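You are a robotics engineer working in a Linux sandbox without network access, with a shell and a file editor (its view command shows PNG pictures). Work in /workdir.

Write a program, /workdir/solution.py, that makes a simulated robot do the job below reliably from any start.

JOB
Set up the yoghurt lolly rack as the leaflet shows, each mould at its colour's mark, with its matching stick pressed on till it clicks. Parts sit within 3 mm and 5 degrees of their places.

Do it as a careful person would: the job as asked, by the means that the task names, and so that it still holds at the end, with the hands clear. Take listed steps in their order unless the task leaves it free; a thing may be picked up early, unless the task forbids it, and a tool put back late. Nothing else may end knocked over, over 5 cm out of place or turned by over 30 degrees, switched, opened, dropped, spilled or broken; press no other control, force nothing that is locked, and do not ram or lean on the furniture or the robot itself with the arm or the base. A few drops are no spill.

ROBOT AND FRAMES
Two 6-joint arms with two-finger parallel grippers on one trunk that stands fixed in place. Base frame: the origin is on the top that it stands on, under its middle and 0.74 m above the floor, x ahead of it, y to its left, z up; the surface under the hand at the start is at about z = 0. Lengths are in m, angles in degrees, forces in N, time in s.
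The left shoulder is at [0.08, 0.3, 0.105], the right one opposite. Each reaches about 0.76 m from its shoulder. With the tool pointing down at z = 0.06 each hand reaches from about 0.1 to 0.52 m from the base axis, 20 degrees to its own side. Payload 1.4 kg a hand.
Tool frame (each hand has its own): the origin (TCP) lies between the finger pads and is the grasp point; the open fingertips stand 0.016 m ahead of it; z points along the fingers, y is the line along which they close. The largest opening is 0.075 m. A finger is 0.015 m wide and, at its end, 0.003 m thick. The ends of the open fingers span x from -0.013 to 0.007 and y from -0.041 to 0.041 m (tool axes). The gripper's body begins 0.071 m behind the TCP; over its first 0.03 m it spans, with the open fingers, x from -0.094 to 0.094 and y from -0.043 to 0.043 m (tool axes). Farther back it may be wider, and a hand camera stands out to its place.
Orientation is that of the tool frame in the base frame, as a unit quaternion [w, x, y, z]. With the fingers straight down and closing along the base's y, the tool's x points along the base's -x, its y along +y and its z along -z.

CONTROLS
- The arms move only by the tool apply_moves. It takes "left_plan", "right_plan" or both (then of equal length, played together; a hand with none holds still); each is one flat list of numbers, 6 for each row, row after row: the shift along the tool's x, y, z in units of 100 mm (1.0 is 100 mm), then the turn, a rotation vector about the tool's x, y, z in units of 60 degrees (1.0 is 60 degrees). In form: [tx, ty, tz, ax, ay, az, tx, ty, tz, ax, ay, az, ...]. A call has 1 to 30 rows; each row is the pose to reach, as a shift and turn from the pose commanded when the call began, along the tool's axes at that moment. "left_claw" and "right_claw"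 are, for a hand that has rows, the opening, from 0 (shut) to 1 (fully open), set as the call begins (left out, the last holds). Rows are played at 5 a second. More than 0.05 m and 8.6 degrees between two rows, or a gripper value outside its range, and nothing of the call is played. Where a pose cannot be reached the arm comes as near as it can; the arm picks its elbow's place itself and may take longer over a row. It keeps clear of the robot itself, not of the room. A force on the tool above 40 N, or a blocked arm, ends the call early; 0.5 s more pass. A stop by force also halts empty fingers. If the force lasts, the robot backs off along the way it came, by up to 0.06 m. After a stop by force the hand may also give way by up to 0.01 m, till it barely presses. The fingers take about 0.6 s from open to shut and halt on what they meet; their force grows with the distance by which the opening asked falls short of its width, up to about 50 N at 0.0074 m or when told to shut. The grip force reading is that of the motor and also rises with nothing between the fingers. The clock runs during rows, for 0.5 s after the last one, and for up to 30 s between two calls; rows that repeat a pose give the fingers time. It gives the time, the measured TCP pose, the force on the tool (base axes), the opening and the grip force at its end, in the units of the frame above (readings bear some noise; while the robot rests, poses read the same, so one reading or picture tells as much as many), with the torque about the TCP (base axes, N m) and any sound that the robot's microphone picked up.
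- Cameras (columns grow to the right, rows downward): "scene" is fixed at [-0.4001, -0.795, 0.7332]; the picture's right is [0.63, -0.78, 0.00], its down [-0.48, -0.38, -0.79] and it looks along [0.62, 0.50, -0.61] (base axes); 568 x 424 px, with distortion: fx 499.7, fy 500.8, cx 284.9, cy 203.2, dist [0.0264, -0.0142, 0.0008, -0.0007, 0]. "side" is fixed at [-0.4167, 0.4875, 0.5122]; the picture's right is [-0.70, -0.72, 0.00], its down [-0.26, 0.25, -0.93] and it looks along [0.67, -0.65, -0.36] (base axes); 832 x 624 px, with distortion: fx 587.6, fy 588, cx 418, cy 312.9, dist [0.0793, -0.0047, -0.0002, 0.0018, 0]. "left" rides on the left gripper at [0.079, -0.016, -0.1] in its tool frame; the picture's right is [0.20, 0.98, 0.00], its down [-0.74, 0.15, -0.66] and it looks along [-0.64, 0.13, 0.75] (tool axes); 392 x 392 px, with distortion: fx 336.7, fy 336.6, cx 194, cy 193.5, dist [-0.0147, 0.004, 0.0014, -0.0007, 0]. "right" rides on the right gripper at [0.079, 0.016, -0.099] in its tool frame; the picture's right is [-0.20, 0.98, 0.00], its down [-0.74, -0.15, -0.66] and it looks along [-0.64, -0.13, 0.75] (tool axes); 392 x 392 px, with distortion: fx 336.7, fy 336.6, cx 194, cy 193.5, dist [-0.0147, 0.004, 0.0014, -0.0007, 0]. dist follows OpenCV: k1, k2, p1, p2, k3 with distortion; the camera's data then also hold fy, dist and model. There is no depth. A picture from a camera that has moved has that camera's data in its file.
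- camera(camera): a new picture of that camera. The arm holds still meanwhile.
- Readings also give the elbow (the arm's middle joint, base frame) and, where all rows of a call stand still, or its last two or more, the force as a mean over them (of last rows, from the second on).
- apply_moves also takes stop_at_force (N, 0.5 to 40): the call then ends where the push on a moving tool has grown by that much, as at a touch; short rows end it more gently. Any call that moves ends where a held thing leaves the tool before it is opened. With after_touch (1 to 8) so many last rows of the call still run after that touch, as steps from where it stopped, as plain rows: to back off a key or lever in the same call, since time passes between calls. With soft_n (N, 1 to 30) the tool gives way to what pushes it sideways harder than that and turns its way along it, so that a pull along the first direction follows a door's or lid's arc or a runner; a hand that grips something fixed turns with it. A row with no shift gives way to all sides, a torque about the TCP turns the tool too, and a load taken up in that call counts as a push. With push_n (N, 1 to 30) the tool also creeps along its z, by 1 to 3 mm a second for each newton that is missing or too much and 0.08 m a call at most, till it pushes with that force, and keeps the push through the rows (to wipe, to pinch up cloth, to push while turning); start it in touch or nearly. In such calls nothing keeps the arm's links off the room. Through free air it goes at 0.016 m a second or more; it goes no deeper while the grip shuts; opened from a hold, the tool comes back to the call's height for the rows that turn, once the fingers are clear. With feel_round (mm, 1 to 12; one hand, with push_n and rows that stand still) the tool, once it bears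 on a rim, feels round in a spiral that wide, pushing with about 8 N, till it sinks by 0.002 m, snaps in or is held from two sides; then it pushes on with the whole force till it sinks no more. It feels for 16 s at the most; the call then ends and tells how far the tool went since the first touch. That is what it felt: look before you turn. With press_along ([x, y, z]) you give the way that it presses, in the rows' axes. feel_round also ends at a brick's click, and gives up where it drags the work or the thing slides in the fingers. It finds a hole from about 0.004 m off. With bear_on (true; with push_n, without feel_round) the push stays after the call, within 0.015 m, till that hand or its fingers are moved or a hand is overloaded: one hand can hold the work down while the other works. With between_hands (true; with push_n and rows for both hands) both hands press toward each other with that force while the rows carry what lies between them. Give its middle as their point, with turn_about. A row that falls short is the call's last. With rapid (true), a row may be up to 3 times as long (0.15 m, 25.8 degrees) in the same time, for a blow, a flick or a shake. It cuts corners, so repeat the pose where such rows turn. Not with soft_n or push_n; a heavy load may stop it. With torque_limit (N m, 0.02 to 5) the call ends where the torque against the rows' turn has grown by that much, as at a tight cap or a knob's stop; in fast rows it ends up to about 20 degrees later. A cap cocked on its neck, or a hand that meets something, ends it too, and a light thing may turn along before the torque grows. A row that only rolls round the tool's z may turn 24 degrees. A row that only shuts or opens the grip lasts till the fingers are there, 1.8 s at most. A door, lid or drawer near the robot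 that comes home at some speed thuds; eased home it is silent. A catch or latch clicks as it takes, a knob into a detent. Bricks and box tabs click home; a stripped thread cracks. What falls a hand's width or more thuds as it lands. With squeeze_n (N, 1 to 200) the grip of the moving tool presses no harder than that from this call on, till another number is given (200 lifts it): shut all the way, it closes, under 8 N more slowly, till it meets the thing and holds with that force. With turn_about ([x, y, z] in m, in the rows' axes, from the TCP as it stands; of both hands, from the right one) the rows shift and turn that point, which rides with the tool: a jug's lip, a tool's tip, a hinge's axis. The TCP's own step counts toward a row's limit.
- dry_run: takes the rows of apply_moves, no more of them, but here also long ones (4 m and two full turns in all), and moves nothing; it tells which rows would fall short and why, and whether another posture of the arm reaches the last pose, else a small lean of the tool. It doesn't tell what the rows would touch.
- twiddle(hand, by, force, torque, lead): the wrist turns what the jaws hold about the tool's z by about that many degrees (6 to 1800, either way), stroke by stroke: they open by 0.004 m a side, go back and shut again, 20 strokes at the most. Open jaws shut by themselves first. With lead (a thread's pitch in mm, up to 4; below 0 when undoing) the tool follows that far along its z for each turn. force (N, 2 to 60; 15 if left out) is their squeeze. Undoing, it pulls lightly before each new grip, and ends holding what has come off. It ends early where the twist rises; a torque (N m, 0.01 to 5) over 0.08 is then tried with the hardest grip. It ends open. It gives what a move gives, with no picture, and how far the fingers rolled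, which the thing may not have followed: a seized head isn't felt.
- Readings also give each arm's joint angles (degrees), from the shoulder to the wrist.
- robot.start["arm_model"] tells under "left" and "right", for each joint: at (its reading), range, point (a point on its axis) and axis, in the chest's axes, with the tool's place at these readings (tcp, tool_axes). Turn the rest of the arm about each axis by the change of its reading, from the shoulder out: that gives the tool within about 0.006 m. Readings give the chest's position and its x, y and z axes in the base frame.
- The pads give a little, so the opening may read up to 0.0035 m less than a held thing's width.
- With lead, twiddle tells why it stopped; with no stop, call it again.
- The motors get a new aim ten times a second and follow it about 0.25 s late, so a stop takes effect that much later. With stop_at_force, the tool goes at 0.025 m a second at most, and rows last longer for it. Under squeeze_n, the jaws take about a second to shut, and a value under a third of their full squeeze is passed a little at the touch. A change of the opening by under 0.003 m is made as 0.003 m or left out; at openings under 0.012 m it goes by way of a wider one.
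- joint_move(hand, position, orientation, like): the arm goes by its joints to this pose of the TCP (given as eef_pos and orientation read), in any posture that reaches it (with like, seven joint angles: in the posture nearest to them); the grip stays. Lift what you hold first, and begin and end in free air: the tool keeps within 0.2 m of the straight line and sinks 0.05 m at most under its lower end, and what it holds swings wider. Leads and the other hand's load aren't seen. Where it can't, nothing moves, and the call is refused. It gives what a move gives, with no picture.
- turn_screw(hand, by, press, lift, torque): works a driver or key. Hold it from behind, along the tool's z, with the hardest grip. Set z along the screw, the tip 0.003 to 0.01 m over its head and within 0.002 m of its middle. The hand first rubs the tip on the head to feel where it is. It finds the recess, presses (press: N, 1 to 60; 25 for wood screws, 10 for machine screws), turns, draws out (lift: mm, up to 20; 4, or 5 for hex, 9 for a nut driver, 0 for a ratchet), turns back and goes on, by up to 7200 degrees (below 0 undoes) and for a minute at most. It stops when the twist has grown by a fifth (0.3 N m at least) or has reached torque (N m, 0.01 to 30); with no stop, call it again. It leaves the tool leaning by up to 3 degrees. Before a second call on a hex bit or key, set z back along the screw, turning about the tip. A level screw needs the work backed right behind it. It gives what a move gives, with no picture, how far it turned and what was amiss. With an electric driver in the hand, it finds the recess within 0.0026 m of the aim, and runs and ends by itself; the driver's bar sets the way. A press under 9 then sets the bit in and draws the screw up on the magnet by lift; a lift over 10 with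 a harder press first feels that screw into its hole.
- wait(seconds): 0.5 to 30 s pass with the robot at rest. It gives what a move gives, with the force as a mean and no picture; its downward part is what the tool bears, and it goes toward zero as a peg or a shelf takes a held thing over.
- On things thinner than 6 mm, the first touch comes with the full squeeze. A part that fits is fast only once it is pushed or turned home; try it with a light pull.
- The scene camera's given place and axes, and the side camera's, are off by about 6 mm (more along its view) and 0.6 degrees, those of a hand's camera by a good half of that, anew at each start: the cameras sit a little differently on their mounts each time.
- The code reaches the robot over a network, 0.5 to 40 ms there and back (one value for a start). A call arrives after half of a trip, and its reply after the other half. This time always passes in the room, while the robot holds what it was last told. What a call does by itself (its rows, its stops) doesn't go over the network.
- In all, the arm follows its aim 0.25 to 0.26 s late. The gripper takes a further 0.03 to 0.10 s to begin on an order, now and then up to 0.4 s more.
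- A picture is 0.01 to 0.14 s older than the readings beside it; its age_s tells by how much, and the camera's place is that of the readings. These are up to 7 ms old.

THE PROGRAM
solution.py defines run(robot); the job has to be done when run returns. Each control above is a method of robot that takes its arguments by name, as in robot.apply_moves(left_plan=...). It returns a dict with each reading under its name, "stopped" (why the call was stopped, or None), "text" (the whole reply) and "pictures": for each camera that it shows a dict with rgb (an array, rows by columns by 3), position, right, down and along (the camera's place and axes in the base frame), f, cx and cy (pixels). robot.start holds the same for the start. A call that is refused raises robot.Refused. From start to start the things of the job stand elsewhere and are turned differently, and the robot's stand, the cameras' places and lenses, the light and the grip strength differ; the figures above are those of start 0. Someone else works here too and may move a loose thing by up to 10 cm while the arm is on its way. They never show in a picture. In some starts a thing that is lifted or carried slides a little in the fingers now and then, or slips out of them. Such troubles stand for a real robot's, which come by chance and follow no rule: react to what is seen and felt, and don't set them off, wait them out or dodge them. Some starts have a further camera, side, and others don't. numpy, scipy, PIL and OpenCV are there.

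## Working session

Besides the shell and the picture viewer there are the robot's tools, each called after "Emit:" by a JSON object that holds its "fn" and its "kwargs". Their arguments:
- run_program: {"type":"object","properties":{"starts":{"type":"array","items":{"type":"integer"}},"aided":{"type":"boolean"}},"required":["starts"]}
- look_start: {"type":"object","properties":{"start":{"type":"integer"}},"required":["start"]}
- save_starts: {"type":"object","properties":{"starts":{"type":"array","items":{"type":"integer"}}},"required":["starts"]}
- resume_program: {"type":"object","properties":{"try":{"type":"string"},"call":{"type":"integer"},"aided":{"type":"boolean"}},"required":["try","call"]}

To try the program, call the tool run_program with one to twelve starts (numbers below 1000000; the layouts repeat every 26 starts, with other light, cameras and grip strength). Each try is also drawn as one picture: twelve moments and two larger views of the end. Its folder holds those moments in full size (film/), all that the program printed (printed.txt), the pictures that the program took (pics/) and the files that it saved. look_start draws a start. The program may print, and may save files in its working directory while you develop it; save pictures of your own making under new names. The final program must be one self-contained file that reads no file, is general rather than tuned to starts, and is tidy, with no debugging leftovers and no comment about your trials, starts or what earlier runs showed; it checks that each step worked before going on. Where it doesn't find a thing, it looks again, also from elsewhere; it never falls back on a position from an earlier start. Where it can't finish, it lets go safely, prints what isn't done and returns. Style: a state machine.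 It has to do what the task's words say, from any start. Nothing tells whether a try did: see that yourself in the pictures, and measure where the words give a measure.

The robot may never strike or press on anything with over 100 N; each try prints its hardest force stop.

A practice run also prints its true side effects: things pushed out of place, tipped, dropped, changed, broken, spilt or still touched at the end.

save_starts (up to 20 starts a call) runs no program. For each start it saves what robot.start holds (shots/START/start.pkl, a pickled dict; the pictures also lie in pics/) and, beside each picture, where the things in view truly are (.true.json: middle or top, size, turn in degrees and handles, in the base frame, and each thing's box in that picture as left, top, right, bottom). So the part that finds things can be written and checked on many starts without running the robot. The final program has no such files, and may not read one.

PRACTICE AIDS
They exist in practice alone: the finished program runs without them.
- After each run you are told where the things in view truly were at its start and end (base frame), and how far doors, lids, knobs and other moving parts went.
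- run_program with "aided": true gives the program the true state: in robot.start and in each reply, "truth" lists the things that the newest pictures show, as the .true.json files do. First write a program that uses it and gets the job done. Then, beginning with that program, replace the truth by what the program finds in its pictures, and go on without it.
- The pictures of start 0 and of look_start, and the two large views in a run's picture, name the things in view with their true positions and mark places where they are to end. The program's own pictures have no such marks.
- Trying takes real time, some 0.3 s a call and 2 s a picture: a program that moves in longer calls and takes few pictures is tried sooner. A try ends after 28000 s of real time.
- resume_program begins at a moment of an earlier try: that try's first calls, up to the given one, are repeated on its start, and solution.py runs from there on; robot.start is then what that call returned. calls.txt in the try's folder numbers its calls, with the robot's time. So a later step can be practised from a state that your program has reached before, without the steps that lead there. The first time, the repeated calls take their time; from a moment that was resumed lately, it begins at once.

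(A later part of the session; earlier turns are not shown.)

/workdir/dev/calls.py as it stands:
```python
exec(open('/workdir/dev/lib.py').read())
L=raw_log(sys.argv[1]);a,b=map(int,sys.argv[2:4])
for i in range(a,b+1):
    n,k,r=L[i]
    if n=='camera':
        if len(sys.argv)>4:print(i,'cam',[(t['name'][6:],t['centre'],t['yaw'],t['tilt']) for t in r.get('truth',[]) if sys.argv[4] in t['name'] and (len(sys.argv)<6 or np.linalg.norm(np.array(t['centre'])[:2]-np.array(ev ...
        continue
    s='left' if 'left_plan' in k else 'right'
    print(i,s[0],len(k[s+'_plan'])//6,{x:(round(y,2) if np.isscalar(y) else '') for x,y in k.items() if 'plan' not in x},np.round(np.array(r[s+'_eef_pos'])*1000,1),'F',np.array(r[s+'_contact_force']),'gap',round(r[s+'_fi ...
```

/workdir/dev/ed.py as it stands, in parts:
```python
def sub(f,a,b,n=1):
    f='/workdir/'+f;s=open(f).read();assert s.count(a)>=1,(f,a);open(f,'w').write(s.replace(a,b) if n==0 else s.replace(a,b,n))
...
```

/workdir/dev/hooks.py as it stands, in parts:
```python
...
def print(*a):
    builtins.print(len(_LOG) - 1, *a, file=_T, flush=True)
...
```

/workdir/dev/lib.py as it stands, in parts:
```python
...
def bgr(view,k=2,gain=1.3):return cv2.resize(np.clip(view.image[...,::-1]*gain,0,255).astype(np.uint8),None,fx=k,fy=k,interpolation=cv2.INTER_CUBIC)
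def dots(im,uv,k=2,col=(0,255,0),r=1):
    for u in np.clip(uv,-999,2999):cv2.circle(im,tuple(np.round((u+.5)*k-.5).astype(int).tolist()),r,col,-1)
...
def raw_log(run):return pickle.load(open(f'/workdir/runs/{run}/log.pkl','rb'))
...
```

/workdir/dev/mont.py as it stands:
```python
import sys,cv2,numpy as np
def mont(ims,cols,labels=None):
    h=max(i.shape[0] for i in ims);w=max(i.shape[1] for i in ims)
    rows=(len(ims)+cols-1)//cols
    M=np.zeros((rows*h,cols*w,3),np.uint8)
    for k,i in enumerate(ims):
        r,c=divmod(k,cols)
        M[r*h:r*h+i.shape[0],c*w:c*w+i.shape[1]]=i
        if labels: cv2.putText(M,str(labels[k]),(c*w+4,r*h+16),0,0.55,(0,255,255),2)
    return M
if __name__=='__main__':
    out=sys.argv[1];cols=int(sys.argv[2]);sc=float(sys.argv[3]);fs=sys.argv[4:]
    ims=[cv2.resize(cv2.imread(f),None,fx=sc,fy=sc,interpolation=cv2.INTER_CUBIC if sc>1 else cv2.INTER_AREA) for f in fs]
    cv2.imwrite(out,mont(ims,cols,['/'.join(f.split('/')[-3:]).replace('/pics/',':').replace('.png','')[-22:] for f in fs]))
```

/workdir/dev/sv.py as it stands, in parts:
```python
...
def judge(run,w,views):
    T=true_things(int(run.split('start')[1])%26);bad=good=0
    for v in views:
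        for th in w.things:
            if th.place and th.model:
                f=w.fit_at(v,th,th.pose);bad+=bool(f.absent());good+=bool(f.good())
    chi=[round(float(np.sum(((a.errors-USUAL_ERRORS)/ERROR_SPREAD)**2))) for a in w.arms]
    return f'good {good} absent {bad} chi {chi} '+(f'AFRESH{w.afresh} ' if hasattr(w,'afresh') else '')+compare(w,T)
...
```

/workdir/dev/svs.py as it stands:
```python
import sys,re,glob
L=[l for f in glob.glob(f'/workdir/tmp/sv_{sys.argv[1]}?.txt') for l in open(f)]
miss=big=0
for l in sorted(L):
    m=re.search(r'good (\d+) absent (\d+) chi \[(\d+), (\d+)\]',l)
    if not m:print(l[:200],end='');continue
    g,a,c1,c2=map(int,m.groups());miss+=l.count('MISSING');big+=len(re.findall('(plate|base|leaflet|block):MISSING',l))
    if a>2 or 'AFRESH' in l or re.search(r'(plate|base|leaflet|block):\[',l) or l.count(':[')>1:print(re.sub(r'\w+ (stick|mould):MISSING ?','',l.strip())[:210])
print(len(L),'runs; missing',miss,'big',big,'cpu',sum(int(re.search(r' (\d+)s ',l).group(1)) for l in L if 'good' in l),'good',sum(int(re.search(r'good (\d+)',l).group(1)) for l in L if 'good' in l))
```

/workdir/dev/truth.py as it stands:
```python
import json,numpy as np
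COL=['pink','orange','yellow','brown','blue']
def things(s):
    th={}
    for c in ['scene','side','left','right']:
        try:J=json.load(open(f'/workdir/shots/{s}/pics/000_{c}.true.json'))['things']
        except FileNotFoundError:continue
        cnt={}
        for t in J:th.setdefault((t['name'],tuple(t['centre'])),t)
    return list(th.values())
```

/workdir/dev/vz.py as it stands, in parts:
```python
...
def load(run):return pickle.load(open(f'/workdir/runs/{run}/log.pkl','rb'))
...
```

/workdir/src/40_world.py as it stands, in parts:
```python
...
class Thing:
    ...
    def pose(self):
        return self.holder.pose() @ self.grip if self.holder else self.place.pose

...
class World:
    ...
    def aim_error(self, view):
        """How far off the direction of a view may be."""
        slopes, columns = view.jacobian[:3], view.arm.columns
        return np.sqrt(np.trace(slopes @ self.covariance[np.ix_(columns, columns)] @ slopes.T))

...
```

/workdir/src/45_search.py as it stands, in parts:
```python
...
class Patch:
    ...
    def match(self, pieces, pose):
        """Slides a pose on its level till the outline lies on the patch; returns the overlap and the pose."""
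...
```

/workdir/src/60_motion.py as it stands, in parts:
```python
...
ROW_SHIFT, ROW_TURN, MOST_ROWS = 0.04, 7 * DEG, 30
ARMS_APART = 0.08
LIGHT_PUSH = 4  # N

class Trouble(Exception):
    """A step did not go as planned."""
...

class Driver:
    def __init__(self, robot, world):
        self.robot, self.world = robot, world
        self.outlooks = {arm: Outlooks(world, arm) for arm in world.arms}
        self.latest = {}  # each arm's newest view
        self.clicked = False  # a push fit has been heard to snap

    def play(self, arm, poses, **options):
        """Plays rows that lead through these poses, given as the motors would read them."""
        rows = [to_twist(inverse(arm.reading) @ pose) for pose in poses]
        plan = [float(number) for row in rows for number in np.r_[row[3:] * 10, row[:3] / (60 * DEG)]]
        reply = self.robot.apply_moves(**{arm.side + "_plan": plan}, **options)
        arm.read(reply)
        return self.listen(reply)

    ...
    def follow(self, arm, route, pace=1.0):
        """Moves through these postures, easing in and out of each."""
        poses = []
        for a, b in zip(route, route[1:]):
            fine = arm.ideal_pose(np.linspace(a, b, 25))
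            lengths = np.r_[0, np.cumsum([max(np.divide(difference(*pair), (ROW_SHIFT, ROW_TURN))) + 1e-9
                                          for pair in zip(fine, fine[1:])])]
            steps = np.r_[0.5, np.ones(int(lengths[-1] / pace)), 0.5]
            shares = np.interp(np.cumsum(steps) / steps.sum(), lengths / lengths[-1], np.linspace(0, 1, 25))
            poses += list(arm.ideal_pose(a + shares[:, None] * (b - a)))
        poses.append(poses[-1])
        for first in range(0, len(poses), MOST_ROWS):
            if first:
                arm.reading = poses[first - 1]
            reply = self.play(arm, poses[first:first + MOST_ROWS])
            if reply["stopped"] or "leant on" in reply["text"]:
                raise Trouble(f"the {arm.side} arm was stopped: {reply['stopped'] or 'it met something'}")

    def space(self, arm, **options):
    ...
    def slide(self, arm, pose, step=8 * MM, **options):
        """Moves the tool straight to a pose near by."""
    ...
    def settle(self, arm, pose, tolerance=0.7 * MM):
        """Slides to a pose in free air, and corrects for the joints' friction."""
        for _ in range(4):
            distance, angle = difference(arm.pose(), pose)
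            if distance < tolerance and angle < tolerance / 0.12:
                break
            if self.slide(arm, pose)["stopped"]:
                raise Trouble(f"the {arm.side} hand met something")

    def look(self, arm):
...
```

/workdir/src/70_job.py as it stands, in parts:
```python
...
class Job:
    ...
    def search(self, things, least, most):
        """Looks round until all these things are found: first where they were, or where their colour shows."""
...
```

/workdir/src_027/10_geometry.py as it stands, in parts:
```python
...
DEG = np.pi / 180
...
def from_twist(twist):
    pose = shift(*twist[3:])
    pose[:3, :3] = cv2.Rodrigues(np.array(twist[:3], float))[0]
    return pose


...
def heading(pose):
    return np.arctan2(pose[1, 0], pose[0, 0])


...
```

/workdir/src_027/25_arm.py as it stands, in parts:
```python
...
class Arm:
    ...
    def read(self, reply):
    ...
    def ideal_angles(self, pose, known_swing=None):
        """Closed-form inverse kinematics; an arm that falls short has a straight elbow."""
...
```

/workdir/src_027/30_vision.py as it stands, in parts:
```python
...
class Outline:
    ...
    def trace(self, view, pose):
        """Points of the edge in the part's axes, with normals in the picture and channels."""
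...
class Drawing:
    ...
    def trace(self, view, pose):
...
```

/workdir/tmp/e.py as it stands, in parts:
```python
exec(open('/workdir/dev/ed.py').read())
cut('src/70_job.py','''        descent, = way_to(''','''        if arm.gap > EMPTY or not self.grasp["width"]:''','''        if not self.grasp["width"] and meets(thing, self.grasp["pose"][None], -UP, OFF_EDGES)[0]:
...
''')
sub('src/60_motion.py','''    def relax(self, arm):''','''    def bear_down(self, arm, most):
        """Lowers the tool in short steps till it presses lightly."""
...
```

```bash
cd /workdir && cat > tmp/t2.py <<'E'
exec(open('/workdir/dev/lib.py').read())
for run,c in(('027_start119',23),('027_start111',68)):
    L=raw_log(run);w=World(L[0][2]);a=w.arms[1]
    for i in range(1,c):
        n,k,r=L[i]
        if 'right_plan' in k:a.read(r)
    n,k,r=L[c];q0=a.q.copy();R=a.reading
    rows=np.array(k['right_plan']).reshape(-1,6)
    for row in rows[::2]:
        print((a.ideal_angles(R@from_twist(np.r_[row[3:]*60*DEG,row[:3]/10]))/DEG).round())
    a.read(r);print('from',(q0/DEG).round(),'got',(a.q/DEG).round());print(r['text'][:500]);print()
E
python tmp/t2.py
```

```text
[ 27.  36.  28.  83. -64. 104.]
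[ 17.  33.  34.  83. -64. 104.]
[  7.  29.  40.  83. -64. 105.]
[ -4.  25.  46.  83. -64. 105.]
[-15.  21.  53.  83. -64. 106.]
[-26.  17.  60.  83. -65. 106.]
[-38.  12.  67.  83. -65. 107.]
[-50.   8.  75.  83. -65. 108.]
[-63.   3.  82.  83. -65. 108.]
[-76.  -2.  90.  83. -66. 109.]
[-85.  -5.  96.  83. -66. 110.]
from [ 29.  37.  26.  83. -63. 104.] got [ 19.  34.  31.  84. -63. 103.]
time_s: 55.5
left_eef_pos: [0.1326, 0.1222, 0.3967]
left_orientation: [-0.243, -0.439, 0.671, -0.547]
left_contact_force: [0.0, -0.3, -0.9]
left_ft_torque: [-0.02, -0.03, 0.04]
left_finger_gap: 0.0751
left_grasp_force: 0.2
left_joint angles: [5.3, -44.2, 0.0, 105.4, 78.7, 21.9, 99.4]
left_elbow: [-0.1031, 0.3149, 0.2939]
right_eef_pos: [0.4116, -0.0006, 0.3909]
right_orientation: [-0.332, 0.446, 0.704, 0.442]
right_contact_force: [1.1, 0.5, 0.7]
right_ft_torque: [0.12, -0.2, 0.02]
right_finger_g

[ -48.  -13.   75.   83.   20. -112.]
[ -47.  -20.   92.   84.   25. -113.]
[ -45.  -28.  109.   85.   30. -115.]
[ -43.  -35.  126.   87.   35. -116.]
[ -43.  -37.  130.   87.   37. -116.]
from [ -49.  -11.   71.   82.   19. -112.] got [ -47.  -20.   90.   82.   25. -111.]
time_s: 200.1
left_eef_pos: [0.2146, 0.0555, 0.3839]
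left_orientation: [0.029, -0.446, 0.771, -0.453]
left_contact_force: [0.3, -0.3, -0.1]
left_ft_torque: [0.02, -0.01, 0.03]
left_finger_gap: 0.075
left_grasp_force: 0.1
left_joint angles: [43.6, -26.9, 0.0, 88.3, 65.2, 79.8, 108.8]
left_elbow: [-0.0118, 0.368, 0.341]
right_eef_pos: [0.1511, -0.5567, 0.3138]
right_orientation: [-0.164, -0.459, 0.832, -0.264]
right_contact_force: [1.1, 0.7, 1.5]
right_ft_torque: [0.01, -0.13, -0.27]
right_finger_
```

```bash
cd /workdir && cat > tmp/t2.py <<'E'
exec(open('/workdir/dev/lib.py').read())
import re,collections
C=collections.Counter()
for f in sorted(glob.glob('/workdir/runs/027*/log.pkl')):
    run=f.split('/')[-2];L=raw_log(run)
    for i,(n,k,r) in enumerate(L[1:],1):
        for line in r['text'].split('\n'):
            if not re.match(r'(left_|right_|time_s|chest)',line):
                key=re.sub(r'[-\d.]+','#',line)[:200];C[key]+=1
                if (run,i) in(('027_start119',23),('027_start111',68)):print(run,i,line)
for k,v in C.most_common(20):print(v,k)
E
python tmp/t2.py
```

```text
027_start111 68 right hand out of reach, approached as far as the arm can: row 3 (row 3: joint 6 at its end (1 is at the shoulder); short by 0.012 m and 2.0 degrees)
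027_start111 68 right joints allow a turn about the tool's z of: [250.0, 0.0]
027_start119 23 right hand out of reach, approached as far as the arm can: row 3 (row 3: joint 4 at its end (1 is at the shoulder); short by 0.021 m and 2.0 degrees)
027_start119 23 right joints allow a turn about the tool's z of: [10.0, 0.0]
3301 right joints allow a turn about the tool's z of: [#, #]
1692 taken
1692 left joints allow a turn about the tool's z of: [#, #]
59 the left upper arm leant on something, up to # N
55 heard: snap
40 left hand out of reach, approached as far as the arm can: row # (row #: joint # at its end (# is at the shoulder); short by # m and # degrees)
21 left hand out of reach, approached as far as the arm can: row # (row #: the arm would meet the robot's body; short by # m and # degrees)
15 stopped in row # (right hand): the force on the tool changed by as much as was asked; the commanded pose now lies on the row's line, as far along as the tool got
5 stopped in row # (left hand): the force on the tool changed by as much as was asked; the commanded pose now lies on the row's line, as far along as the tool got
4 right hand out of reach, approached as far as the arm can: row # (row #: joint # at its end (# is at the shoulder); short by # m and # degrees)
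2 stopped in row # (left hand): the held thing left the tool; the commanded pose is now the measured one
2 heard: thud
2 stopped in row # (right hand): the held thing left the tool; the commanded pose is now the measured one
1 stopped in row # (right hand): the force on the tool changed by as much as was asked (hand on the robot's body); the commanded pose now lies on the row's line, as far along as the tool got
```

```bash
cd /workdir && cat > dev/msgs.py <<'E'
"lists the unusual lines in the replies of runs"
import sys,glob,pickle,re,collections
for pat in sys.argv[1:]:
  for f in sorted(glob.glob(f'/workdir/runs/{pat}*/log.pkl')):
    run=f.split('/')[-2];C=collections.defaultdict(list)
    try:L=pickle.load(open(f,'rb'))
    except Exception:continue
    for i,(n,k,r) in enumerate(L[1:],1):
        for line in r['text'].split('\n'):
            if re.search('leant|body|out of reach|blocked|above 40',line):
                C[re.sub(r'[-\d.]+','#',line)[:125]].append((i,re.findall(r'[\d.]+(?= N)',line)))
    for k,v in C.items():print(run,len(v),k.replace('approached as far as the arm can: row # ',''),[i for i,_ in v][:4],v[-1][0],max([float(x) for _,n in v for x in n],default=''))
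E
python dev/msgs.py 027 023 022 020 018 016
```

```text
027_start108 6 left hand out of reach, (row #: the arm would meet the robot's body; short by # m and [238, 240, 241, 242] 244 
027_start110 1 right hand out of reach, (row #: joint # at its end (# is at the shoulder); short by  [358] 358 
027_start111 1 right hand out of reach, (row #: joint # at its end (# is at the shoulder); short by  [68] 68 
027_start116 1 stopped in row # (right hand): the force on the tool changed by as much as was asked (hand on the robot's body); the commande [382] 382 
027_start119 2 right hand out of reach, (row #: joint # at its end (# is at the shoulder); short by  [23, 29] 29 
027_start120 59 the left upper arm leant on something, up to # N [97, 98, 99, 101] 177 7.0
027_start120 15 left hand out of reach, (row #: the arm would meet the robot's body; short by # m and [101, 104, 105, 106] 163 
027_start120 40 left hand out of reach, (row #: joint # at its end (# is at the shoulder); short by # [102, 103, 110, 113] 350 
023_start59 6 right hand out of reach, (row #: joint # at its end (# is at the shoulder); short by  [418, 420, 425, 427] 430 
023_start59 1 right hand out of reach, (row #: the arm would meet the robot's body; short by # m an [554] 554 
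022_start44 1 right hand out of reach, (row #: joint # at its end (# is at the shoulder); short by  [306] 306 
020_start22 1 left hand out of reach, (row #: the arm would meet the other arm; short by # m and #  [381] 381 
020_start23 6 right hand out of reach, (row #: the arm would meet the robot's body; short by # m an [308, 310, 311, 312] 314 
018_start12 18 right hand out of reach, (row #: the arm would meet the robot's body; short by # m an [387, 389, 390, 391] 668 
018_start12 12 left hand out of reach, (row #: the arm would meet the robot's body; short by # m and [619, 621, 622, 623] 654 
018_start25 1 right hand out of reach, (row #: the arm would meet the other arm; short by # m and # [122] 122 
018_start25 1 left hand out of reach, (row #: the arm would meet the robot's body; short by # m and [247] 247 
016_start4 27 right hand out of reach, (row #: the arm would meet the robot's body; short by # m an [222, 223, 224, 225] 483 
016_start4 6 left hand out of reach, (row #: the arm would meet the robot's body; short by # m and [491, 493, 494, 495] 497 
016_start6 9 right hand out of reach, (row #: the arm would meet the robot's body; short by # m an [224, 226, 228, 231] 239 
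```

```bash
cd /workdir && awk '$1>=88 && $1<=118' runs/027_start120/trace.txt | cut -c1-170; python dev/calls.py 027_start120 94 104 | cut -c1-200; echo; awk '$1>=370 && $1<=395' runs/027_start116/trace.txt | cut -c1-170;  python dev/calls.py 027_start116 378 386 | cut -c1-200
```

```text
93 goal clearance [-4.21730343]
94 > align plate l 623.3
99 > lower plate l 627.8
109 plate down [ 1.3 -0.3 -0.2 -0.3  4.6 22.8]
109 > ease plate l None
110 > lower plate l 635.9
94 l 10 {} [171.2 267.7  92.6] F [ 1.1 -0.2 -0.9] gap 15.6  
96 l 2 {} [170.  268.1  91.2] F [ 1.5  0.  -2.5] gap 15.6  
97 l 2 {} [169.8 268.6  92.2] F [ 2.4 -0.9 -4.5] gap 15.6  
98 l 2 {} [169.4 267.7  92.5] F [ 3.6 -1.  -2. ] gap 15.6  
99 l 2 {} [169.1 267.7  92.4] F [ 4.3 -1.2 -3.1] gap 15.6  
101 l 2 {} [169.  268.2  92.1] F [ 5.4 -1.2 -0.6] gap 15.6  
102 l 2 {} [169.  268.5  91.9] F [ 3.7 -0.8 -2.5] gap 15.6  
103 l 2 {} [169.  268.5  91.9] F [ 3.3 -1.  -3.1] gap 15.6  
104 l 2 {} [169.  268.5  91.9] F [ 4.  -1.3 -2.1] gap 15.6  

370 > reach brown stick r 600.9
377 > take brown stick r None
382 take: the hand met something on its way to the brown stick
382 > recover brown stick r 616.1
385 > locate brown stick r 620.1
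385 plan 3.9 right [ 1.  0. 27.] [-0.3  0.  -1. ] 8 skew 12 [ 0.23 -0.29  0.09]
385 > reach brown stick r 620.1
392 > take brown stick r None
395 brown stick taken [ 2.3 -0.1  1.3  1.7 -7.4  0.5] gap 7.7 True
378 r 3 {} [123.2 292.5  45.9] F [ 1.6 -5.   1.2] gap 21.9  
379 r 2 {} [121.7 293.1  46.3] F [ 2.3 -8.   1. ] gap 21.9  
380 r 2 {} [122.2 292.9  44.4] F [  2.7 -12.9   5.7] gap 21.9  
381 r 2 {} [122.  293.5  44.4] F [  9.4 -16.2   4.2] gap 21.9  
382 r 4 {'stop_at_force': 10} [121.5 292.5  41.5] F [ 3.5 -1.6  0.5] gap 21.9 stopped in row 2  
383 r 2 {'squeeze_n': 200, 'right_claw': 0.29} [121.8 292.4  41.4] F [ 3.8 -2.4  0.1] gap 21.9  
384 r 5 {} [127.8 265.   48.3] F [-0.6  0.6  0.5] gap 21.9  
385 r 5 {} [131.8 222.3 107.8] F [ 0.5  1.  -0.9] gap 21.9  
386 r 2 {'squeeze_n': 200, 'right_claw': 0.29} [131.8 222.3 107.8] F [ 0.1 -0.1 -0.9] gap 21.9  
```

```bash
cd /workdir && cat > tmp/t3.py <<'E'
import sys,glob,pickle,re,collections,numpy as np
F=collections.defaultdict(list)
for f in sorted(glob.glob('/workdir/runs/02[0237]*/log.pkl')):
    run=f.split('/')[-2]
    try:L=pickle.load(open(f,'rb'))
    except Exception:continue
    S=[(int(l.split()[0]),' '.join(l.split()[2:5])) for l in open(f'/workdir/runs/{run}/trace.txt') if l.split()[1:2]==['>']]
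    for i,(n,k,r) in enumerate(L[1:],1):
        if n=='apply_moves' and len(k)==1:
            s=[x for c,x in S if c<i][-1];side=list(k)[0][:-5];v=np.linalg.norm(r[side+'_contact_force'])
            F[s.split()[0]].append(v)
            if v>10 and s.split()[0] not in('press',):print(run,i,s,len(k[side+'_plan'])//6,r[side+'_contact_force'])
for s,v in F.items():print(s,len(v),np.percentile(v,[50,90,99,100]).round(1))
E
python tmp/t3.py | tail -50
```

```text
027_start116 380 take brown stick 2 [2.7, -12.9, 5.7]
027_start116 381 take brown stick 2 [9.4, -16.2, 4.2]
survey 816 [1.1 1.9 3.2 5. ]
locate 361 [1.2 2.  3.  3.8]
reach 1363 [1.2 2.4 3.9 6.3]
take 2408 [ 1.2  2.2  3.7 19.2]
carry 1356 [1.1 2.1 3.6 4.6]
align 1390 [1.2 2.  3.4 5.4]
lower 1920 [1.3 2.4 5.3 8.8]
release 1035 [1.1 1.8 3.  3.6]
press 1919 [ 6.4 10.9 26.  37.5]
recover 95 [1.1 2.3 3.3 3.8]
shove 90 [1.7 3.2 4.  4. ]
inspect 96 [1.3 2.2 4.1 4.6]
finish 86 [1.1 1.6 2.  2.1]
ease 44 [1.6 4.7 7.4 7.8]
loosen 83 [1.3 2.2 4.1 4.6]
```

```bash
cd /workdir && python - <<'E'
exec(open('/workdir/dev/ed.py').read())
sub('src/60_motion.py','''            reply = self.play(arm, poses[first:first + MOST_ROWS])
            if reply["stopped"] or "leant on" in reply["text"]:
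                raise Trouble(f"the {arm.side} arm was stopped: {reply['stopped'] or 'it met something'}")
''','''            check_free(arm, self.play(arm, poses[first:first + MOST_ROWS]))
''')
sub('src/60_motion.py','''            if self.slide(arm, pose)["stopped"]:
                raise Trouble(f"the {arm.side} hand met something")
''','''            check_free(arm, self.slide(arm, pose))
''')
sub('src/60_motion.py','''class Driver:''','''def check_free(arm, reply):
    """Makes sure that a move through free air has met nothing."""
    if reply["stopped"] or "leant on" in reply["text"] or np.linalg.norm(arm.force) > MOST_FRICTION:
        raise Trouble(f"the {arm.side} arm was stopped: {reply['stopped'] or 'it met something'}")


class Driver:''')
sub('src/60_motion.py','LIGHT_PUSH = 4  # N','LIGHT_PUSH, MOST_FRICTION = 4, 14  # N')
E
sh b.sh; cat src/55_grasps.py src/57_shoves.py
```

```text
unused local back in camera_jacobian
unused local frames in centres
unused local frames in boxes
unused local hue in measure_features
unused local clear in trace
unused local labels in blobs
unused local centres in blobs
unused local pieces in resting_guesses
unused local lowered in tumbled_guesses
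unused local pose in merit
unused local rough in merit
unused local heights in plate
unused local rough in plate
unused local least in guesses
unused local rank in small
unused local patch in small
unused local hand in in_hand
unused local rolled in in_hand
unused local patch in in_hand
unused local pose in lowest
unused local at in hover
unused local balls in useful_strokes
unused local blockers in look_at
unused local world in choose
unused globals ['SLOT', 'UPRIGHT', '_', '_JOB', 'os']
unused members []
unknown self attrs []


# --------------------------------------------------------------------------
# Grasps, and plans that bring a part to its goal: straight there, or with a
# new grasp after a stopover on the table or in the other hand.
# --------------------------------------------------------------------------

APPROACH = 30 * MM  # the straight way in to a grasp, and out of it
OPEN_BY, RELEASE_BY = 14 * MM, 7 * MM
STOPOVER_COST, HANDOVER_COST = 3.0, 3.0
SKEWS = [0] + [6] * 3 + [12] * 8 + [18] * 24  # degrees, for the rounds of a search for a pick
INSERTION = {"plate": 24 * MM, "mould": 59 * MM, "stick": 61 * MM}
TIPPING = {"plate": 0, "mould": 6 * DEG, "stick": 14 * DEG}  # at the most, before it goes in
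STOPOVERS = {"mould": [rest for rest, _, _ in RESTS["mould"][:2]], "stick": [rest for rest, _, _ in RESTS["stick"][1:3]]}
ACROSS, ALONG, UPRIGHT = shift(), turn(Z, np.pi / 2), turn(X, np.pi / 2)  # how the jaws close

# The tool's pose in a part's axes, the width between the pads, a cost, whether the grasp
# is fit to put the part into the rack, and how askew the jaws come at it for want of room.
GRASP = np.dtype([("pose", float, (4, 4)), ("width", float), ("cost", float), ("exact", bool),
                  ("skew", float, (4, 4))])


def grasps(point, jaws, width, depths, cost, exact=False, leans=None):
    """Grasps at a point, which lies so deep behind the fingertips, at many leans."""
    leans = leans or (range(-120, 121, 6) if exact else range(-180, 180, 8))
    return np.array([
        (shift(*np.multiply(point, MM)) @ jaws @ turn(Z, flip) @ turn(Y, np.pi + lean * DEG)
         @ shift(z=(depth - 16) * MM), width * MM, cost + (depths[0] - depth) / 20, exact, shift())
        for depth in depths for flip in (0, np.pi) for lean in leans], GRASP)


GRASPS = {
    "plate": np.concatenate([
        grasps((x, y, 4), ACROSS, 16 if y else 58, [11, 6, 2.5, 1], abs(x) / 25 + abs(y) / 10, True, range(-40, 41, 8))
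        for x, y in ((0, 0), (-20, 0), (20, 0), (-40, 0), (40, 0), (0, -21), (0, 21))]),
    "mould": np.concatenate([
        grasps((0, 0, 70), ACROSS, 26, [13], 0, True), grasps((0, 0, 76), ACROSS, 27, [9], 0.3, True),
        grasps((0, 0, 70), ALONG, 47, [13], 0, True), grasps((0, 0, 76), ALONG, 48, [9], 0.3, True),
        grasps((0, 0, 45), ALONG, 43, [9], 0.7), grasps((0, 0, 45), ACROSS, 24, [13], 0.7),
        grasps((0, 0, 18), ALONG, 40, [7], 0.7), grasps((0, 0, 18), ACROSS, 21, [13], 0.7)]),
    "stick": np.concatenate([
        grasps((0, 0, 24), ACROSS, 8, [13], 0, True), grasps((0, 0, 29), ACROSS, 8, [7], 0.4, True),
        grasps((0, 0, 24), ALONG, 21, [13], 0, True), grasps((0, 0, 28), ALONG, 21, [10, 6], 0.3, True),
        grasps((0, 0, 34), ACROSS, 8, [6], 1.2, True), grasps((0, 0, 34), ALONG, 21, [6], 1.2, True),
        grasps((0, 0, 1.8), ALONG, 55.6, [10, 5], 1), grasps((0, 0, -32), ACROSS, 3.4, [13], 0.2),
        grasps((0, 0, -24), ALONG, 12, [9, 5], 0.8), grasps((0, 0, -42), ALONG, 12, [8], 1.2),
        *[grasps((x, 0, -1.4), UPRIGHT, 10, [3], 2) for x in (-18, 18)]]),
}


def meeting_poses(count=2500):
    """Poses in the air between the arms, turned every way."""
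    random = np.random.default_rng(0)
    spots = random.uniform((0.22, -0.12, 0.19), (0.38, 0.12, 0.3), (count, 3))
    yaw, roll = random.uniform(-np.pi, np.pi, (2, count))
    return shift(*spots.T) @ turn(Z, yaw) @ turn(X, np.arccos(random.uniform(-1, 1, count))) @ turn(Z, roll)


MEETINGS = meeting_poses()


def load_of(thing, grip):
    balls = BALLS[thing.kind]
    return np.c_[apply(grip, balls[:, :3]), balls[:, 3]]


def lift_of(thing, pose):
    """How far a part has to rise straight up before it is free."""
    return INSERTION[thing.kind] if pose[Z, Z] > 0.7 else 12 * MM


def tipped(arm, tools, thing, pose):
    """Leans the tool about the lower end of a part in this pose, if the wrist cannot bend enough to hold it upright."""
    x, y, z = apply(pose, (0, 0, BALLS[thing.kind][:, Z].min()))
    end = flat(x, y, np.arctan2(y - arm.foot[Y, 3], x - arm.foot[X, 3]), z)
    excess = arm.angles(tools, 1)[0][..., 3] - UPPER_LIMITS[3] + 1 * DEG
    return end @ turn(Y, -np.clip(3 * excess, 0, TIPPING[thing.kind])) @ inverse(end) @ tools


def crowding(first, second):
    """What it costs for two hands to be this near each other, for each pair of their poses."""
    a, b = (apply(poses, ROUGH_HAND[:, :3]).reshape(-1, 3).astype(np.float32) for poses in (first, second))
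    apart = np.sqrt(np.abs((a ** 2).sum(1)[:, None] + (b ** 2).sum(1) - 2 * a @ b.T))
    apart = apart.reshape(len(first), len(ROUGH_HAND), len(second), len(ROUGH_HAND))
    radii = ROUGH_HAND[:, 3].astype(np.float32)
    room = ((apart - radii[:, None, None]).min(1) - radii).min(2)
    return np.where(room > 2 * MM, 3 * ramp(room, 18 * MM, 2 * MM), np.inf)


def cheapest(options):
    return min(options, key=lambda option: option[0].min())


class Planner:
    """Plans for one part. Costs are arrays with a row for each arm and a column for each grasp."""

    def __init__(self, world, thing, failures=(), choice=None):
        self.world, self.thing, self.grasps = world, thing, GRASPS[thing.kind].copy() if choice is None else choice
        if thing.holder:
            self.grasps = np.append(self.grasps, thing.grasp)
            self.grasps["pose"][-1] = inverse(thing.grip)
            self.grasps["width"][-1] = np.clip(thing.grasp["width"], thing.holder.gap, thing.holder.gap + 5 * MM)
        self.none = np.full((len(world.arms), len(self.grasps)), np.inf)
        self.random = np.random.default_rng(len(failures))
        self.fees = np.tile(self.grasps["cost"], (len(world.arms), 1))
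        for arm, pose in failures:  # grasps like one that has failed give way to others
            likeness = (self.grasps["pose"][:, :3, :3] * pose[:3, :3]).sum((1, 2))
            self.fees[world.arms.index(arm)] += 1.2 * ramp(likeness, 1 + 2 * np.cos(15 * DEG), 3)

    def costs(self, pose, stroke, opening, before, skews=shift(), more=(), tipping=False):
        """Adds what it costs to take each grasp at this pose and move by the stroke; infinite if it cannot be done."""
        costs, poses = self.none.copy(), pose @ self.grasps["pose"] @ skews
        for arm, row, earlier in zip(self.world.arms, costs, before):
            chosen = np.flatnonzero(np.isfinite(earlier) & arm.angles(poses, 0)[1])
            tools = poses[chosen]
            tools = np.stack([tools, tools @ shift(z=-APPROACH / 2), tools @ shift(z=-APPROACH),
                              shift(*stroke / 2) @ tools, shift(*stroke) @ tools], 1)
            if tipping:
                tools[:, -1] = tipped(arm, tools[:, -1], self.thing, shift(*stroke) @ pose)
            q, possible = arm.angles(tools, 1)
            possible = possible.all(1) & (np.abs(q - q[:, :1]).max((1, 2)) < 1)
            widths = self.grasps["width"][chosen]
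            for width in np.unique(widths[possible]):
                these = possible & (widths == width)
                entering = Space(self.world, arm, min(width + opening, OPEN), but=[self.thing],
                                 more=[*self.thing.boxes(pose, FINE_BOXES), *more], alone=True)
                leaving = Space(self.world, arm, width, but=[self.thing], alone=True)
                room = np.minimum(entering.clearance(q[these, :3].reshape(-1, 6)).reshape(-1, 3).min(1),
                                  leaving.clearance(q[these, 3:].reshape(-1, 6)).reshape(-1, 2).min(1))
                fold = beside_upper_arm(arm.chain(q[these], LINKS), HAND_EXTREMES).min(1)
                row[chosen[these]] = (np.where(room > 1 * MM, 2 * ramp(room, 3.5 * MM, 1 * MM), np.inf)
                                      + 1.5 * ramp(slack(q[these]).min(1), 8 * DEG, 0)
                                      + 6 * ramp(fold, 76 * MM, 52 * MM))
        return costs + before

    def picks(self, pose, before, skews=shift()):
        return self.costs(pose, lift_of(self.thing, pose) * UP, OPEN_BY, before, skews)

    def obstructed(self, goal):
        """Whether a stray part lies where this one has to go in."""
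        balls = np.vstack([load_of(self.thing, shift(z=height) @ goal) for height in (0, 0.03, 0.06)])
        strays = [other for other in self.world.moulds + self.world.sticks
                  if other is not self.thing and not other.missing and not other.fitted]
        return any((Boxes(stray.boxes()).distances(balls[:, :3]) < balls[:, 3] - 3 * MM).any() for stray in strays)

    def placings(self, goal):
        if self.obstructed(goal):
            return self.none
        leans = np.arccos(np.clip(-self.grasps["pose"][:, Z, Z], -1, 1))
        downward = -(self.grasps["pose"] @ self.world.arms[0].mount)[:, Z, Z]  # of the camera's view
        costs = (leans / (50 * DEG)) ** 2 + 1.5 * ramp(downward, 0.5, 0.05)
        before = np.where(self.grasps["exact"], costs, self.none)
        return self.costs(goal, INSERTION[self.thing.kind] * UP, RELEASE_BY, before, tipping=True)

    def passes(self, onward):
        """What it should cost to go on from each grasp, if the other hand takes the part over."""
        costs, poses = self.none.copy(), self.grasps["pose"]
        for row, later in zip(costs, (onward + self.fees)[::-1] if self.thing.colour else ()):
            chosen = np.flatnonzero(later < later.min() + 2.5)
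            chosen = chosen[::len(chosen) // 120 + 1]
            row[:] = (crowding(poses, poses[chosen]) + later[chosen]).min(1, initial=np.inf)
        return costs + HANDOVER_COST

    def starts(self):
        """The grasps in which the part can leave where it is."""
        best = self.none.copy()
        if self.thing.holder:
            best[self.world.arms.index(self.thing.holder), -1] = 0
        for degrees in SKEWS:
            if best.min() < 1 + degrees / 4:
                break
            angles = self.random.normal(size=(2, len(self.grasps))) * degrees * DEG
            skews = turn(X, angles[0]) @ turn(Z, angles[1])
            costs = self.picks(self.thing.pose, self.fees + np.hypot(*angles) / (6 * DEG), skews)
            better = costs.min(0) < best.min(0)
            best[:, better], self.grasps["skew"][better] = costs[:, better], skews[better]
        return best

    def bounds(self, poses, costs):
        """A quick lower bound on the cost of using any of the grasps at each of the poses."""
        best = np.full(len(poses), np.inf)
        heights = apply(poses[0] @ self.grasps["pose"], HAND_EXTREMES[:, :3])[..., 2] - HAND_EXTREMES[:, 3]
        for arm, row in zip(self.world.arms, np.where(heights.min(1) > 2 * MM, costs, np.inf)):
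            chosen = np.argsort(row)[:min(np.isfinite(row).sum(), 40)]
            _, possible = arm.angles(shift(z=0.02) @ poses[:, None] @ self.grasps["pose"][chosen], 0)
            best = np.minimum(best, np.where(possible, row[chosen], np.inf).min(1, initial=np.inf))
        return best

    def free_spots(self, rest):
        """Poses in which the part could rest on the table, and how cramped it is there."""
        world = self.world
        spots = grid(world.leaflet.pose, (-0.6, 0.6), (-0.5, 0.1), 0.035)
        spots = spots[(spots[:, 0] > 0.08) & world.within_reach(spots, 0.52)]
        room = Boxes(world.boxes([self.thing])).distances(np.c_[spots, np.full(len(spots), 0.01)]).min(0)
        least = 0.055 if rest[Z, Z] > 0.9 else 0.07
        spots, room = spots[room > least], room[room > least]
        angles = np.arange(0, 360, 20) * DEG
        poses = flat(spots[:, :1], spots[:, 1:], angles) @ rest
        return poses.reshape(-1, 4, 4), np.repeat(ramp(room, least + 0.05, least), len(angles))

    def stopovers(self, starts, onward, goal):
        """Options to set the part down on the table, and to take it anew."""
        onward, options = onward + self.fees, []
        limit = onward.min() + 4 * STOPOVER_COST
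        for rest, flip in itertools.product(STOPOVERS[self.thing.kind], (shift(), HALF_TURN)):
            poses, cramped = self.free_spots(rest @ flip)
            detours = cramped + np.linalg.norm(poses[:, :3, 3] - goal[:3, 3], axis=1) + STOPOVER_COST
            bounds = self.bounds(poses, starts) + detours + np.minimum(self.bounds(poses, onward), limit)
            for index in np.argsort(bounds + 2 * self.random.random(len(poses)))[:30]:
                costs = self.picks(poses[index], starts) if np.isfinite(bounds[index]) else self.none
                if np.isfinite(costs).any():
                    later = min(self.picks(poses[index], onward).min(), limit)
                    options.append((costs + detours[index] + later, poses[index]))
            if options:
                break
        return options

    def handovers(self, onward):
        """Options for the other hand to take the held part."""
        thing, giver = self.thing, self.thing.holder
        q, _ = giver.angles(MEETINGS @ inverse(thing.grip))
        chosen = np.flatnonzero(slack(q) > 10 * DEG)
        space = Space(self.world, giver, giver.gap, load_of(thing, thing.grip), alone=True)
        chosen = chosen[space.clearance(q[chosen]) > 25 * MM]
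        before = onward + self.fees + HANDOVER_COST + crowding(self.grasps["pose"][-1:], self.grasps["pose"])
        before[self.world.arms.index(giver)] = np.inf
        before[before > before.min() + 2.5] = np.inf
        efforts = travel(q[chosen], giver.q) + self.random.random(len(chosen))
        order = chosen[np.argsort(self.bounds(MEETINGS[chosen], before) + efforts)[:60]] if len(chosen) else ()
        options = ((self.costs(MEETINGS[at], 0 * UP, OPEN_BY, before, more=giver.boxes(q[at])), MEETINGS[at])
                   for at in order)
        return itertools.islice((option for option in options if np.isfinite(option[0]).any()), 6)

    def plan_stopover(self):
        """Like `plan`, for a part that is only to be set down somewhere."""
        options = self.stopovers(self.starts(), np.zeros(self.none.shape), self.thing.pose)
        return self.first_move(options or [(self.none, None)])

    def first_move(self, options):
        costs, pose = cheapest(options)
        arm, grasp = np.unravel_index(costs.argmin(), costs.shape)
        return costs.min(), self.world.arms[arm], self.grasps[grasp], pose

    def plan(self, goals, setbacks=0):
        """The next move of the cheapest plan: its cost, the arm, the grasp and where the part goes.

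        The more setbacks there have been, the sooner the part is set down for a new grasp.
        """
        starts, placings = self.starts(), [self.placings(goal) for goal in goals]
        options = [(starts + costs, goal) for costs, goal in zip(placings, goals)]
        finals = np.min(placings, 0)
        passes = self.passes(finals)
        passes = np.minimum(passes, self.passes(passes))
        if not self.thing.holder:
            options.append((starts + passes, None))
        elif (starts + passes).min() < (starts + finals).min():
            options += self.handovers(np.minimum(finals, passes))
        options = [(costs + setbacks ** 2, pose) for costs, pose in options]
        if self.thing.colour and cheapest(options)[0].min() > starts.min() + STOPOVER_COST + 1.5:
            options += self.stopovers(starts, np.minimum(finals, passes), goals[0])
        return self.first_move(options)


# --------------------------------------------------------------------------
# A part that no grasp can take where it lies is dragged or pushed a little way.
# --------------------------------------------------------------------------

FINGERTIP = 12 * MM  # along the tool's z
NEAR = 20 * MM  # the fingertips start no farther from a part
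OFF_EDGES = 5 * MM  # if they drag it by its top, they keep this far from the edges
PAD = np.array([(x, 0, z) for x in (-6, -1, 4) for z in (13, 9, 5, 1)]) * MM
STROKES = np.array([apply(turn(Z, angle * DEG), (length * MM, 0, 0))
                    for angle in range(0, 360, 10) for length in (25, 45, 70)])


def middle_of(thing):
    return apply(thing.pose, BALLS[thing.kind][:, :3]).mean(0)


def poses_near(world, thing, arm, random, count=20000):
    """Poses of the tool that the arm has room for, with the fingertips near a part."""
    outward = np.arctan2(*(middle_of(thing) - arm.foot[:3, 3])[1::-1])
    yaws, leans, rolls = random.uniform((-50, 0, -180), (50, 80, 180), (count, 3)).T * DEG
    tools = (shift(*random.normal(middle_of(thing), (0.025, 0.025, 0.008), (count, 3)).T) @ turn(Z, outward + yaws)
             @ turn(Y, np.pi - leans) @ turn(Z, rolls) @ shift(z=-FINGERTIP))
    q, possible = arm.angles(tools, 1)
    return tools[possible][Space(world, arm, 0, but=[thing], alone=True).clearance(q[possible]) > 2 * MM]


def grasps_from(poses, widths, costs):
    choice = np.zeros(len(poses), GRASP)
    choice["pose"], choice["width"], choice["cost"], choice["skew"] = poses, widths, costs, shift()
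    return choice


def pinches(kind, poses):
    """Grasps near these poses in a part's axes; the more of the pads it covers, the cheaper."""
    ends = [apply(poses, PAD + (0, y, 0)).reshape(-1, 3) for y in (-OPEN / 2, OPEN / 2)]
    enter, leave = Boxes(BOXES[kind]).crossings(*ends, -1 * MM).reshape(2, -1, len(poses), len(PAD))
    met = (enter < leave) & (enter < 1) & (leave > 0)
    enter, leave = enter.min(0, where=met, initial=1), leave.max(0, where=met, initial=0)
    first, last = enter.min(1), leave.max(1)
    bite = np.mean(met.any(0) & (leave - enter > (last - first - 12 * MM / OPEN)[:, None]), 1)
    skew = np.arccos(np.abs(poses[:, :3, Y]).max(1))
    choice = grasps_from(poses @ shift(y=(first + last - 1) * OPEN / 2), np.ceil((last - first) * 15) * OPEN / 15,
                         skew / (15 * DEG) + 6 * (1 - bite))
    return choice[(bite > 0.55) & (first > 0) & (last < 1)]


def pokes(kind, poses):
    """Grasps of nothing, for those of these poses that have the fingertips close beside a part."""
    distances = Boxes(BOXES[kind]).distances((poses @ shift(z=FINGERTIP))[:, :3, 3]).min(0)
    return grasps_from(poses, 0, 3)[(distances > 5 * MM) & (distances < 16 * MM)]


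def rough_grasps(world, thing, random):
    """Pinches and pokes that there is room for. Each round searches near the best of the last."""
    poses = inverse(thing.pose) @ np.vstack([poses_near(world, thing, arm, random) for arm in world.arms])
    found = np.zeros(0, GRASP)
    for _ in range(5 if len(poses) else 0):
        x, y, z, *offsets = (random.normal(size=(5000, 6)) * spread((4, 4, 7), 6)).T
        tried = np.resize(poses, (len(x), 4, 4)) @ shift(*offsets) @ turn(X, x) @ turn(Y, y) @ turn(Z, z)
        choice = np.r_[pinches(thing.kind, tried), pokes(thing.kind, tried[:1500])]
        planner = Planner(world, thing, choice=choice)
        found = np.r_[found, choice[np.isfinite(planner.costs(thing.pose, 0 * UP, OPEN_BY, planner.fees)).any(0)]]
        best = found[np.argsort(found["cost"] + 9 * (found["width"] == 0))[:30]]["pose"]
        poses = np.vstack([np.repeat(best, 8, 0), random.permutation(poses)[:100]])
    return found


def useful_strokes(world, thing):
    """The strokes that slide a part freely to an easier reach or into the open, and what each gains."""
    room, balls = Boxes(world.boxes([thing])), load_of(thing, thing.pose)
    spots = middle_of(thing) + np.vstack([0 * UP, STROKES])
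    reach = np.min([np.linalg.norm(spots - arm.foot[:3, 3], axis=1) for arm in world.arms], 0)
    merits = (np.minimum(room.distances(spots).min(0), 0.11) - np.maximum(np.abs(reach - 0.38), 0.1)
              - 0.15 * np.linalg.norm(spots - world.base.pose[:3, 3], axis=1))
    for stroke, gain in zip(STROKES, merits[1:] - merits[0]):
        gaps = [(room.distances(balls[:, :3] + share * stroke) - balls[:, 3]).min() for share in np.linspace(0, 1, 5)]
        if gain > 0 and min(gaps) > min(gaps[0] - 1 * MM, 10 * MM):
            yield stroke, gain


def meets(thing, poses, way, depth=0.0):
    """Whether fingertips in these poses would soon be so deep in a part, if they went this way."""
    tips = (thing.pose @ poses @ shift(z=FINGERTIP))[:, :3, 3]
    enter, leave = Boxes(thing.boxes()).crossings(tips, tips + (NEAR + depth) * way, -depth)
    return ((enter < leave) & (enter > 0) & (enter < 1)).any(0)


def shove_with(choice, world, thing, failures):
    """The best way to shift a part with one of these grasps: its cost, the arm, the grasp and the stroke."""
    planner, options = Planner(world, thing, failures, choice), []
    tips = (thing.pose @ choice["pose"] @ shift(z=FINGERTIP))[:, :3, 3]
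    for stroke, gain in useful_strokes(world, thing) if len(choice) else ():
        way = unit(stroke)
        meeting = meets(thing, choice["pose"], way) | meets(thing, choice["pose"], -UP, OFF_EDGES)
        off_centre = np.where(meeting, np.abs(cross(middle_of(thing) - tips, way)[:, Z]), np.inf)
        costs = planner.fees + np.where(choice["width"], 0, off_centre / 0.01) - gain / 0.02
        costs[costs > np.sort(costs.min(0))[:150].max()] = np.inf
        costs = planner.costs(thing.pose, stroke, OPEN_BY, costs)
        options.append((planner.costs(shift(*stroke) @ thing.pose, 0 * UP, OPEN_BY, costs), stroke))
    return planner.first_move(options) if options else (np.inf,)


def plan_shove(world, thing, failures):
    """The best of several searches."""
    random = np.random.default_rng(len(failures))
    return min((shove_with(rough_grasps(world, thing, random), world, thing, failures) for _ in range(5)),
               key=lambda plan: plan[0])
```

```bash
cd /workdir && wc -l tmp/sv_a?.txt; python dev/svs.py a
```

```text
   59 tmp/sv_a0.txt
   57 tmp/sv_a1.txt
  116 total
018_start0 1 18s good 66 absent 0 chi [12, 19] shift [-0.013 -0.013] scale 0.999 leaflet:[  -2. -145.    0.] yaw1 tilt0/0 yellow mould:[-1. -0. -1.] yaw-9 tilt0/0
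020_start21 0 14s good 46 absent 0 chi [15, 19] shift [-0.01   0.002] scale 0.997 base:[-11. -63.   0.] yaw-0 tilt0/0
020_start21 1 19s good 51 absent 0 chi [16, 21] shift [-0.01   0.001] scale 0.997 base:[-11. -63.  -0.] yaw-0 tilt0/0 yellow stick:[ 1. -1. -2.] yaw-6 tilt-3/90
021_start13 1 19s good 53 absent 0 chi [27, 28] shift [-0.011 -0.004] scale 0.995 leaflet:[31.  6.  0.] yaw3 tilt0/0 brown mould:[ 1. -2. -0.] yaw-12 tilt0/0 orange stick:[ 1. -3. -4.] yaw-0 tilt1/90
022_start41 0 19s good 68 absent 0 chi [20, 12] shift [-0.009 -0.004] scale 0.998 base:[  1. -64.   0.] yaw0 tilt0/0
027_start108 1 21s good 45 absent 0 chi [13, 7] shift [ 0.011 -0.002] scale 0.995 leaflet:MISSING base:[ -4. -65.   0.] yaw0 tilt0/0
027_start117 0 19s good 53 absent 0 chi [38, 31] shift [-0.009  0.001] scale 0.995 leaflet:[42. 11.  0.] yaw6 tilt0/0
027_start117 1 17s good 53 absent 0 chi [41, 29] shift [-0.01   0.002] scale 0.996 leaflet:[56. 12.  0.] yaw7 tilt0/0
027_start119 0 21s good 58 absent 0 chi [21, 14] shift [-0.008 -0.006] scale 0.997 base:[  1. -63.   0.] yaw0 tilt0/0
116 runs; missing 69 big 4 cpu 2209 good 6370
```

```bash
cd /workdir && python dev/svs.py a | tail -3; echo; python dev/svs.py old | cut -c1-170
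cat > tmp/t4.py <<'E'
import sys;A=sys.argv[1:];sys.argv=['x','no']
exec(open('/workdir/dev/sv.py').read())
_rec=World.record;ims=[];labs=[]
def rec(w,fit,place):
    _rec(w,fit,place)
    if place is not None and place is w.leaflet.place:
        print('view',fit.view.call,fit.view.arm.side[0],'n%d s%.2f show%.2f !%.1f'%(fit.count,fit.share,fit.showing,fit.surprise),place.pose[:3,3],'%.1f'%(heading(place.pose)/DEG),'aim %.1f'%(w.aim_error(fit.view)/DEG))
        im=bgr(fit.view,1);dots(im,fit.pixels,1,r=1);ims.append(im);labs.append(fit.view.call)
World.record=rec
w,views=play(A[0],int(A[1]));print(judge(A[0],w,views))
cv2.imwrite('/workdir/tmp/a.png',mont(ims[:8],4,labs[:8]))
E
python tmp/t4.py 027_start117 0
```

```text
027_start117 1 17s good 53 absent 0 chi [41, 29] shift [-0.01   0.002] scale 0.996 leaflet:[56. 12.  0.] yaw7 tilt0/0
027_start119 0 21s good 58 absent 0 chi [21, 14] shift [-0.008 -0.006] scale 0.997 base:[  1. -63.   0.] yaw0 tilt0/0
118 runs; missing 69 big 4 cpu 2239 good 6454

018_start0 1 14s good 66 absent 0 chi [13, 20] shift [-0.014 -0.012] scale 0.999 leaflet:[  -2. -144.    0.] yaw0 tilt0/0
020_start21 0 10s good 46 absent 0 chi [15, 19] shift [-0.01   0.002] scale 0.997 base:[-11. -63.   0.] yaw-0 tilt0/0
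020_start21 1 14s good 51 absent 0 chi [15, 20] shift [-0.01   0.001] scale 0.997 base:[-11. -63.   0.] yaw-0 tilt0/0 yellow stick:[ 1. -2. -2.] yaw-6 tilt-4/90
022_start36 1 26s good 48 absent 0 chi [16, 12] shift [-0.017 -0.009] scale 0.997 leaflet:MISSING pink mould:[ 1. -0. -2.] yaw4 tilt7/88 yellow stick:[ 1. -2. -4.] yaw0 t
022_start39 1 17s good 62 absent 0 chi [12, 14] shift [-0.008 -0.005] scale 0.994 yellow stick:[ 0. -1. -1.] yaw-7 tilt0/3 blue stick:[ 3. -1. -6.] yaw0 tilt-3/90
022_start41 0 11s good 68 absent 0 chi [19, 12] shift [-0.009 -0.005] scale 0.998 base:[  1. -64.   0.] yaw0 tilt0/0
027_start104 1 15s good 57 absent 0 chi [19, 25] shift [-0.012 -0.009] scale 0.995 yellow stick:[ 1. -3. -3.] yaw1 tilt1/90 brown stick:[ 0. -3. -3.] yaw0 tilt1/90 blue s
027_start117 0 14s good 53 absent 0 chi [38, 31] shift [-0.009  0.001] scale 0.995 leaflet:[42. 11.  0.] yaw6 tilt0/0
027_start117 1 18s good 53 absent 0 chi [38, 27] shift [-0.009  0.001] scale 0.995 leaflet:[42. 11.  0.] yaw6 tilt0/0
027_start119 0 11s good 58 absent 0 chi [21, 14] shift [-0.008 -0.006] scale 0.997 base:[  1. -63.   0.] yaw0 tilt0/0
027_start120 0 53s good 30 absent 10 chi [31, 42] shift [-0.022  0.027] scale 1.000 base:MISSING plate:[-65.  10. -22.] yaw6 tilt3/0 block:[48. 37. -0.] yaw9 tilt0/0 leaf
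118 runs; missing 68 big 3 cpu 1721 good 6447
view 10 l n121 s0.70 show0.40 !4.5 [ 0.534 -0.026 -0.044] -38.7 aim 2.1
good 53 absent 0 chi [38, 31] shift [-0.009  0.001] scale 0.995 leaflet:[42. 11.  0.] yaw6 tilt0/0
```

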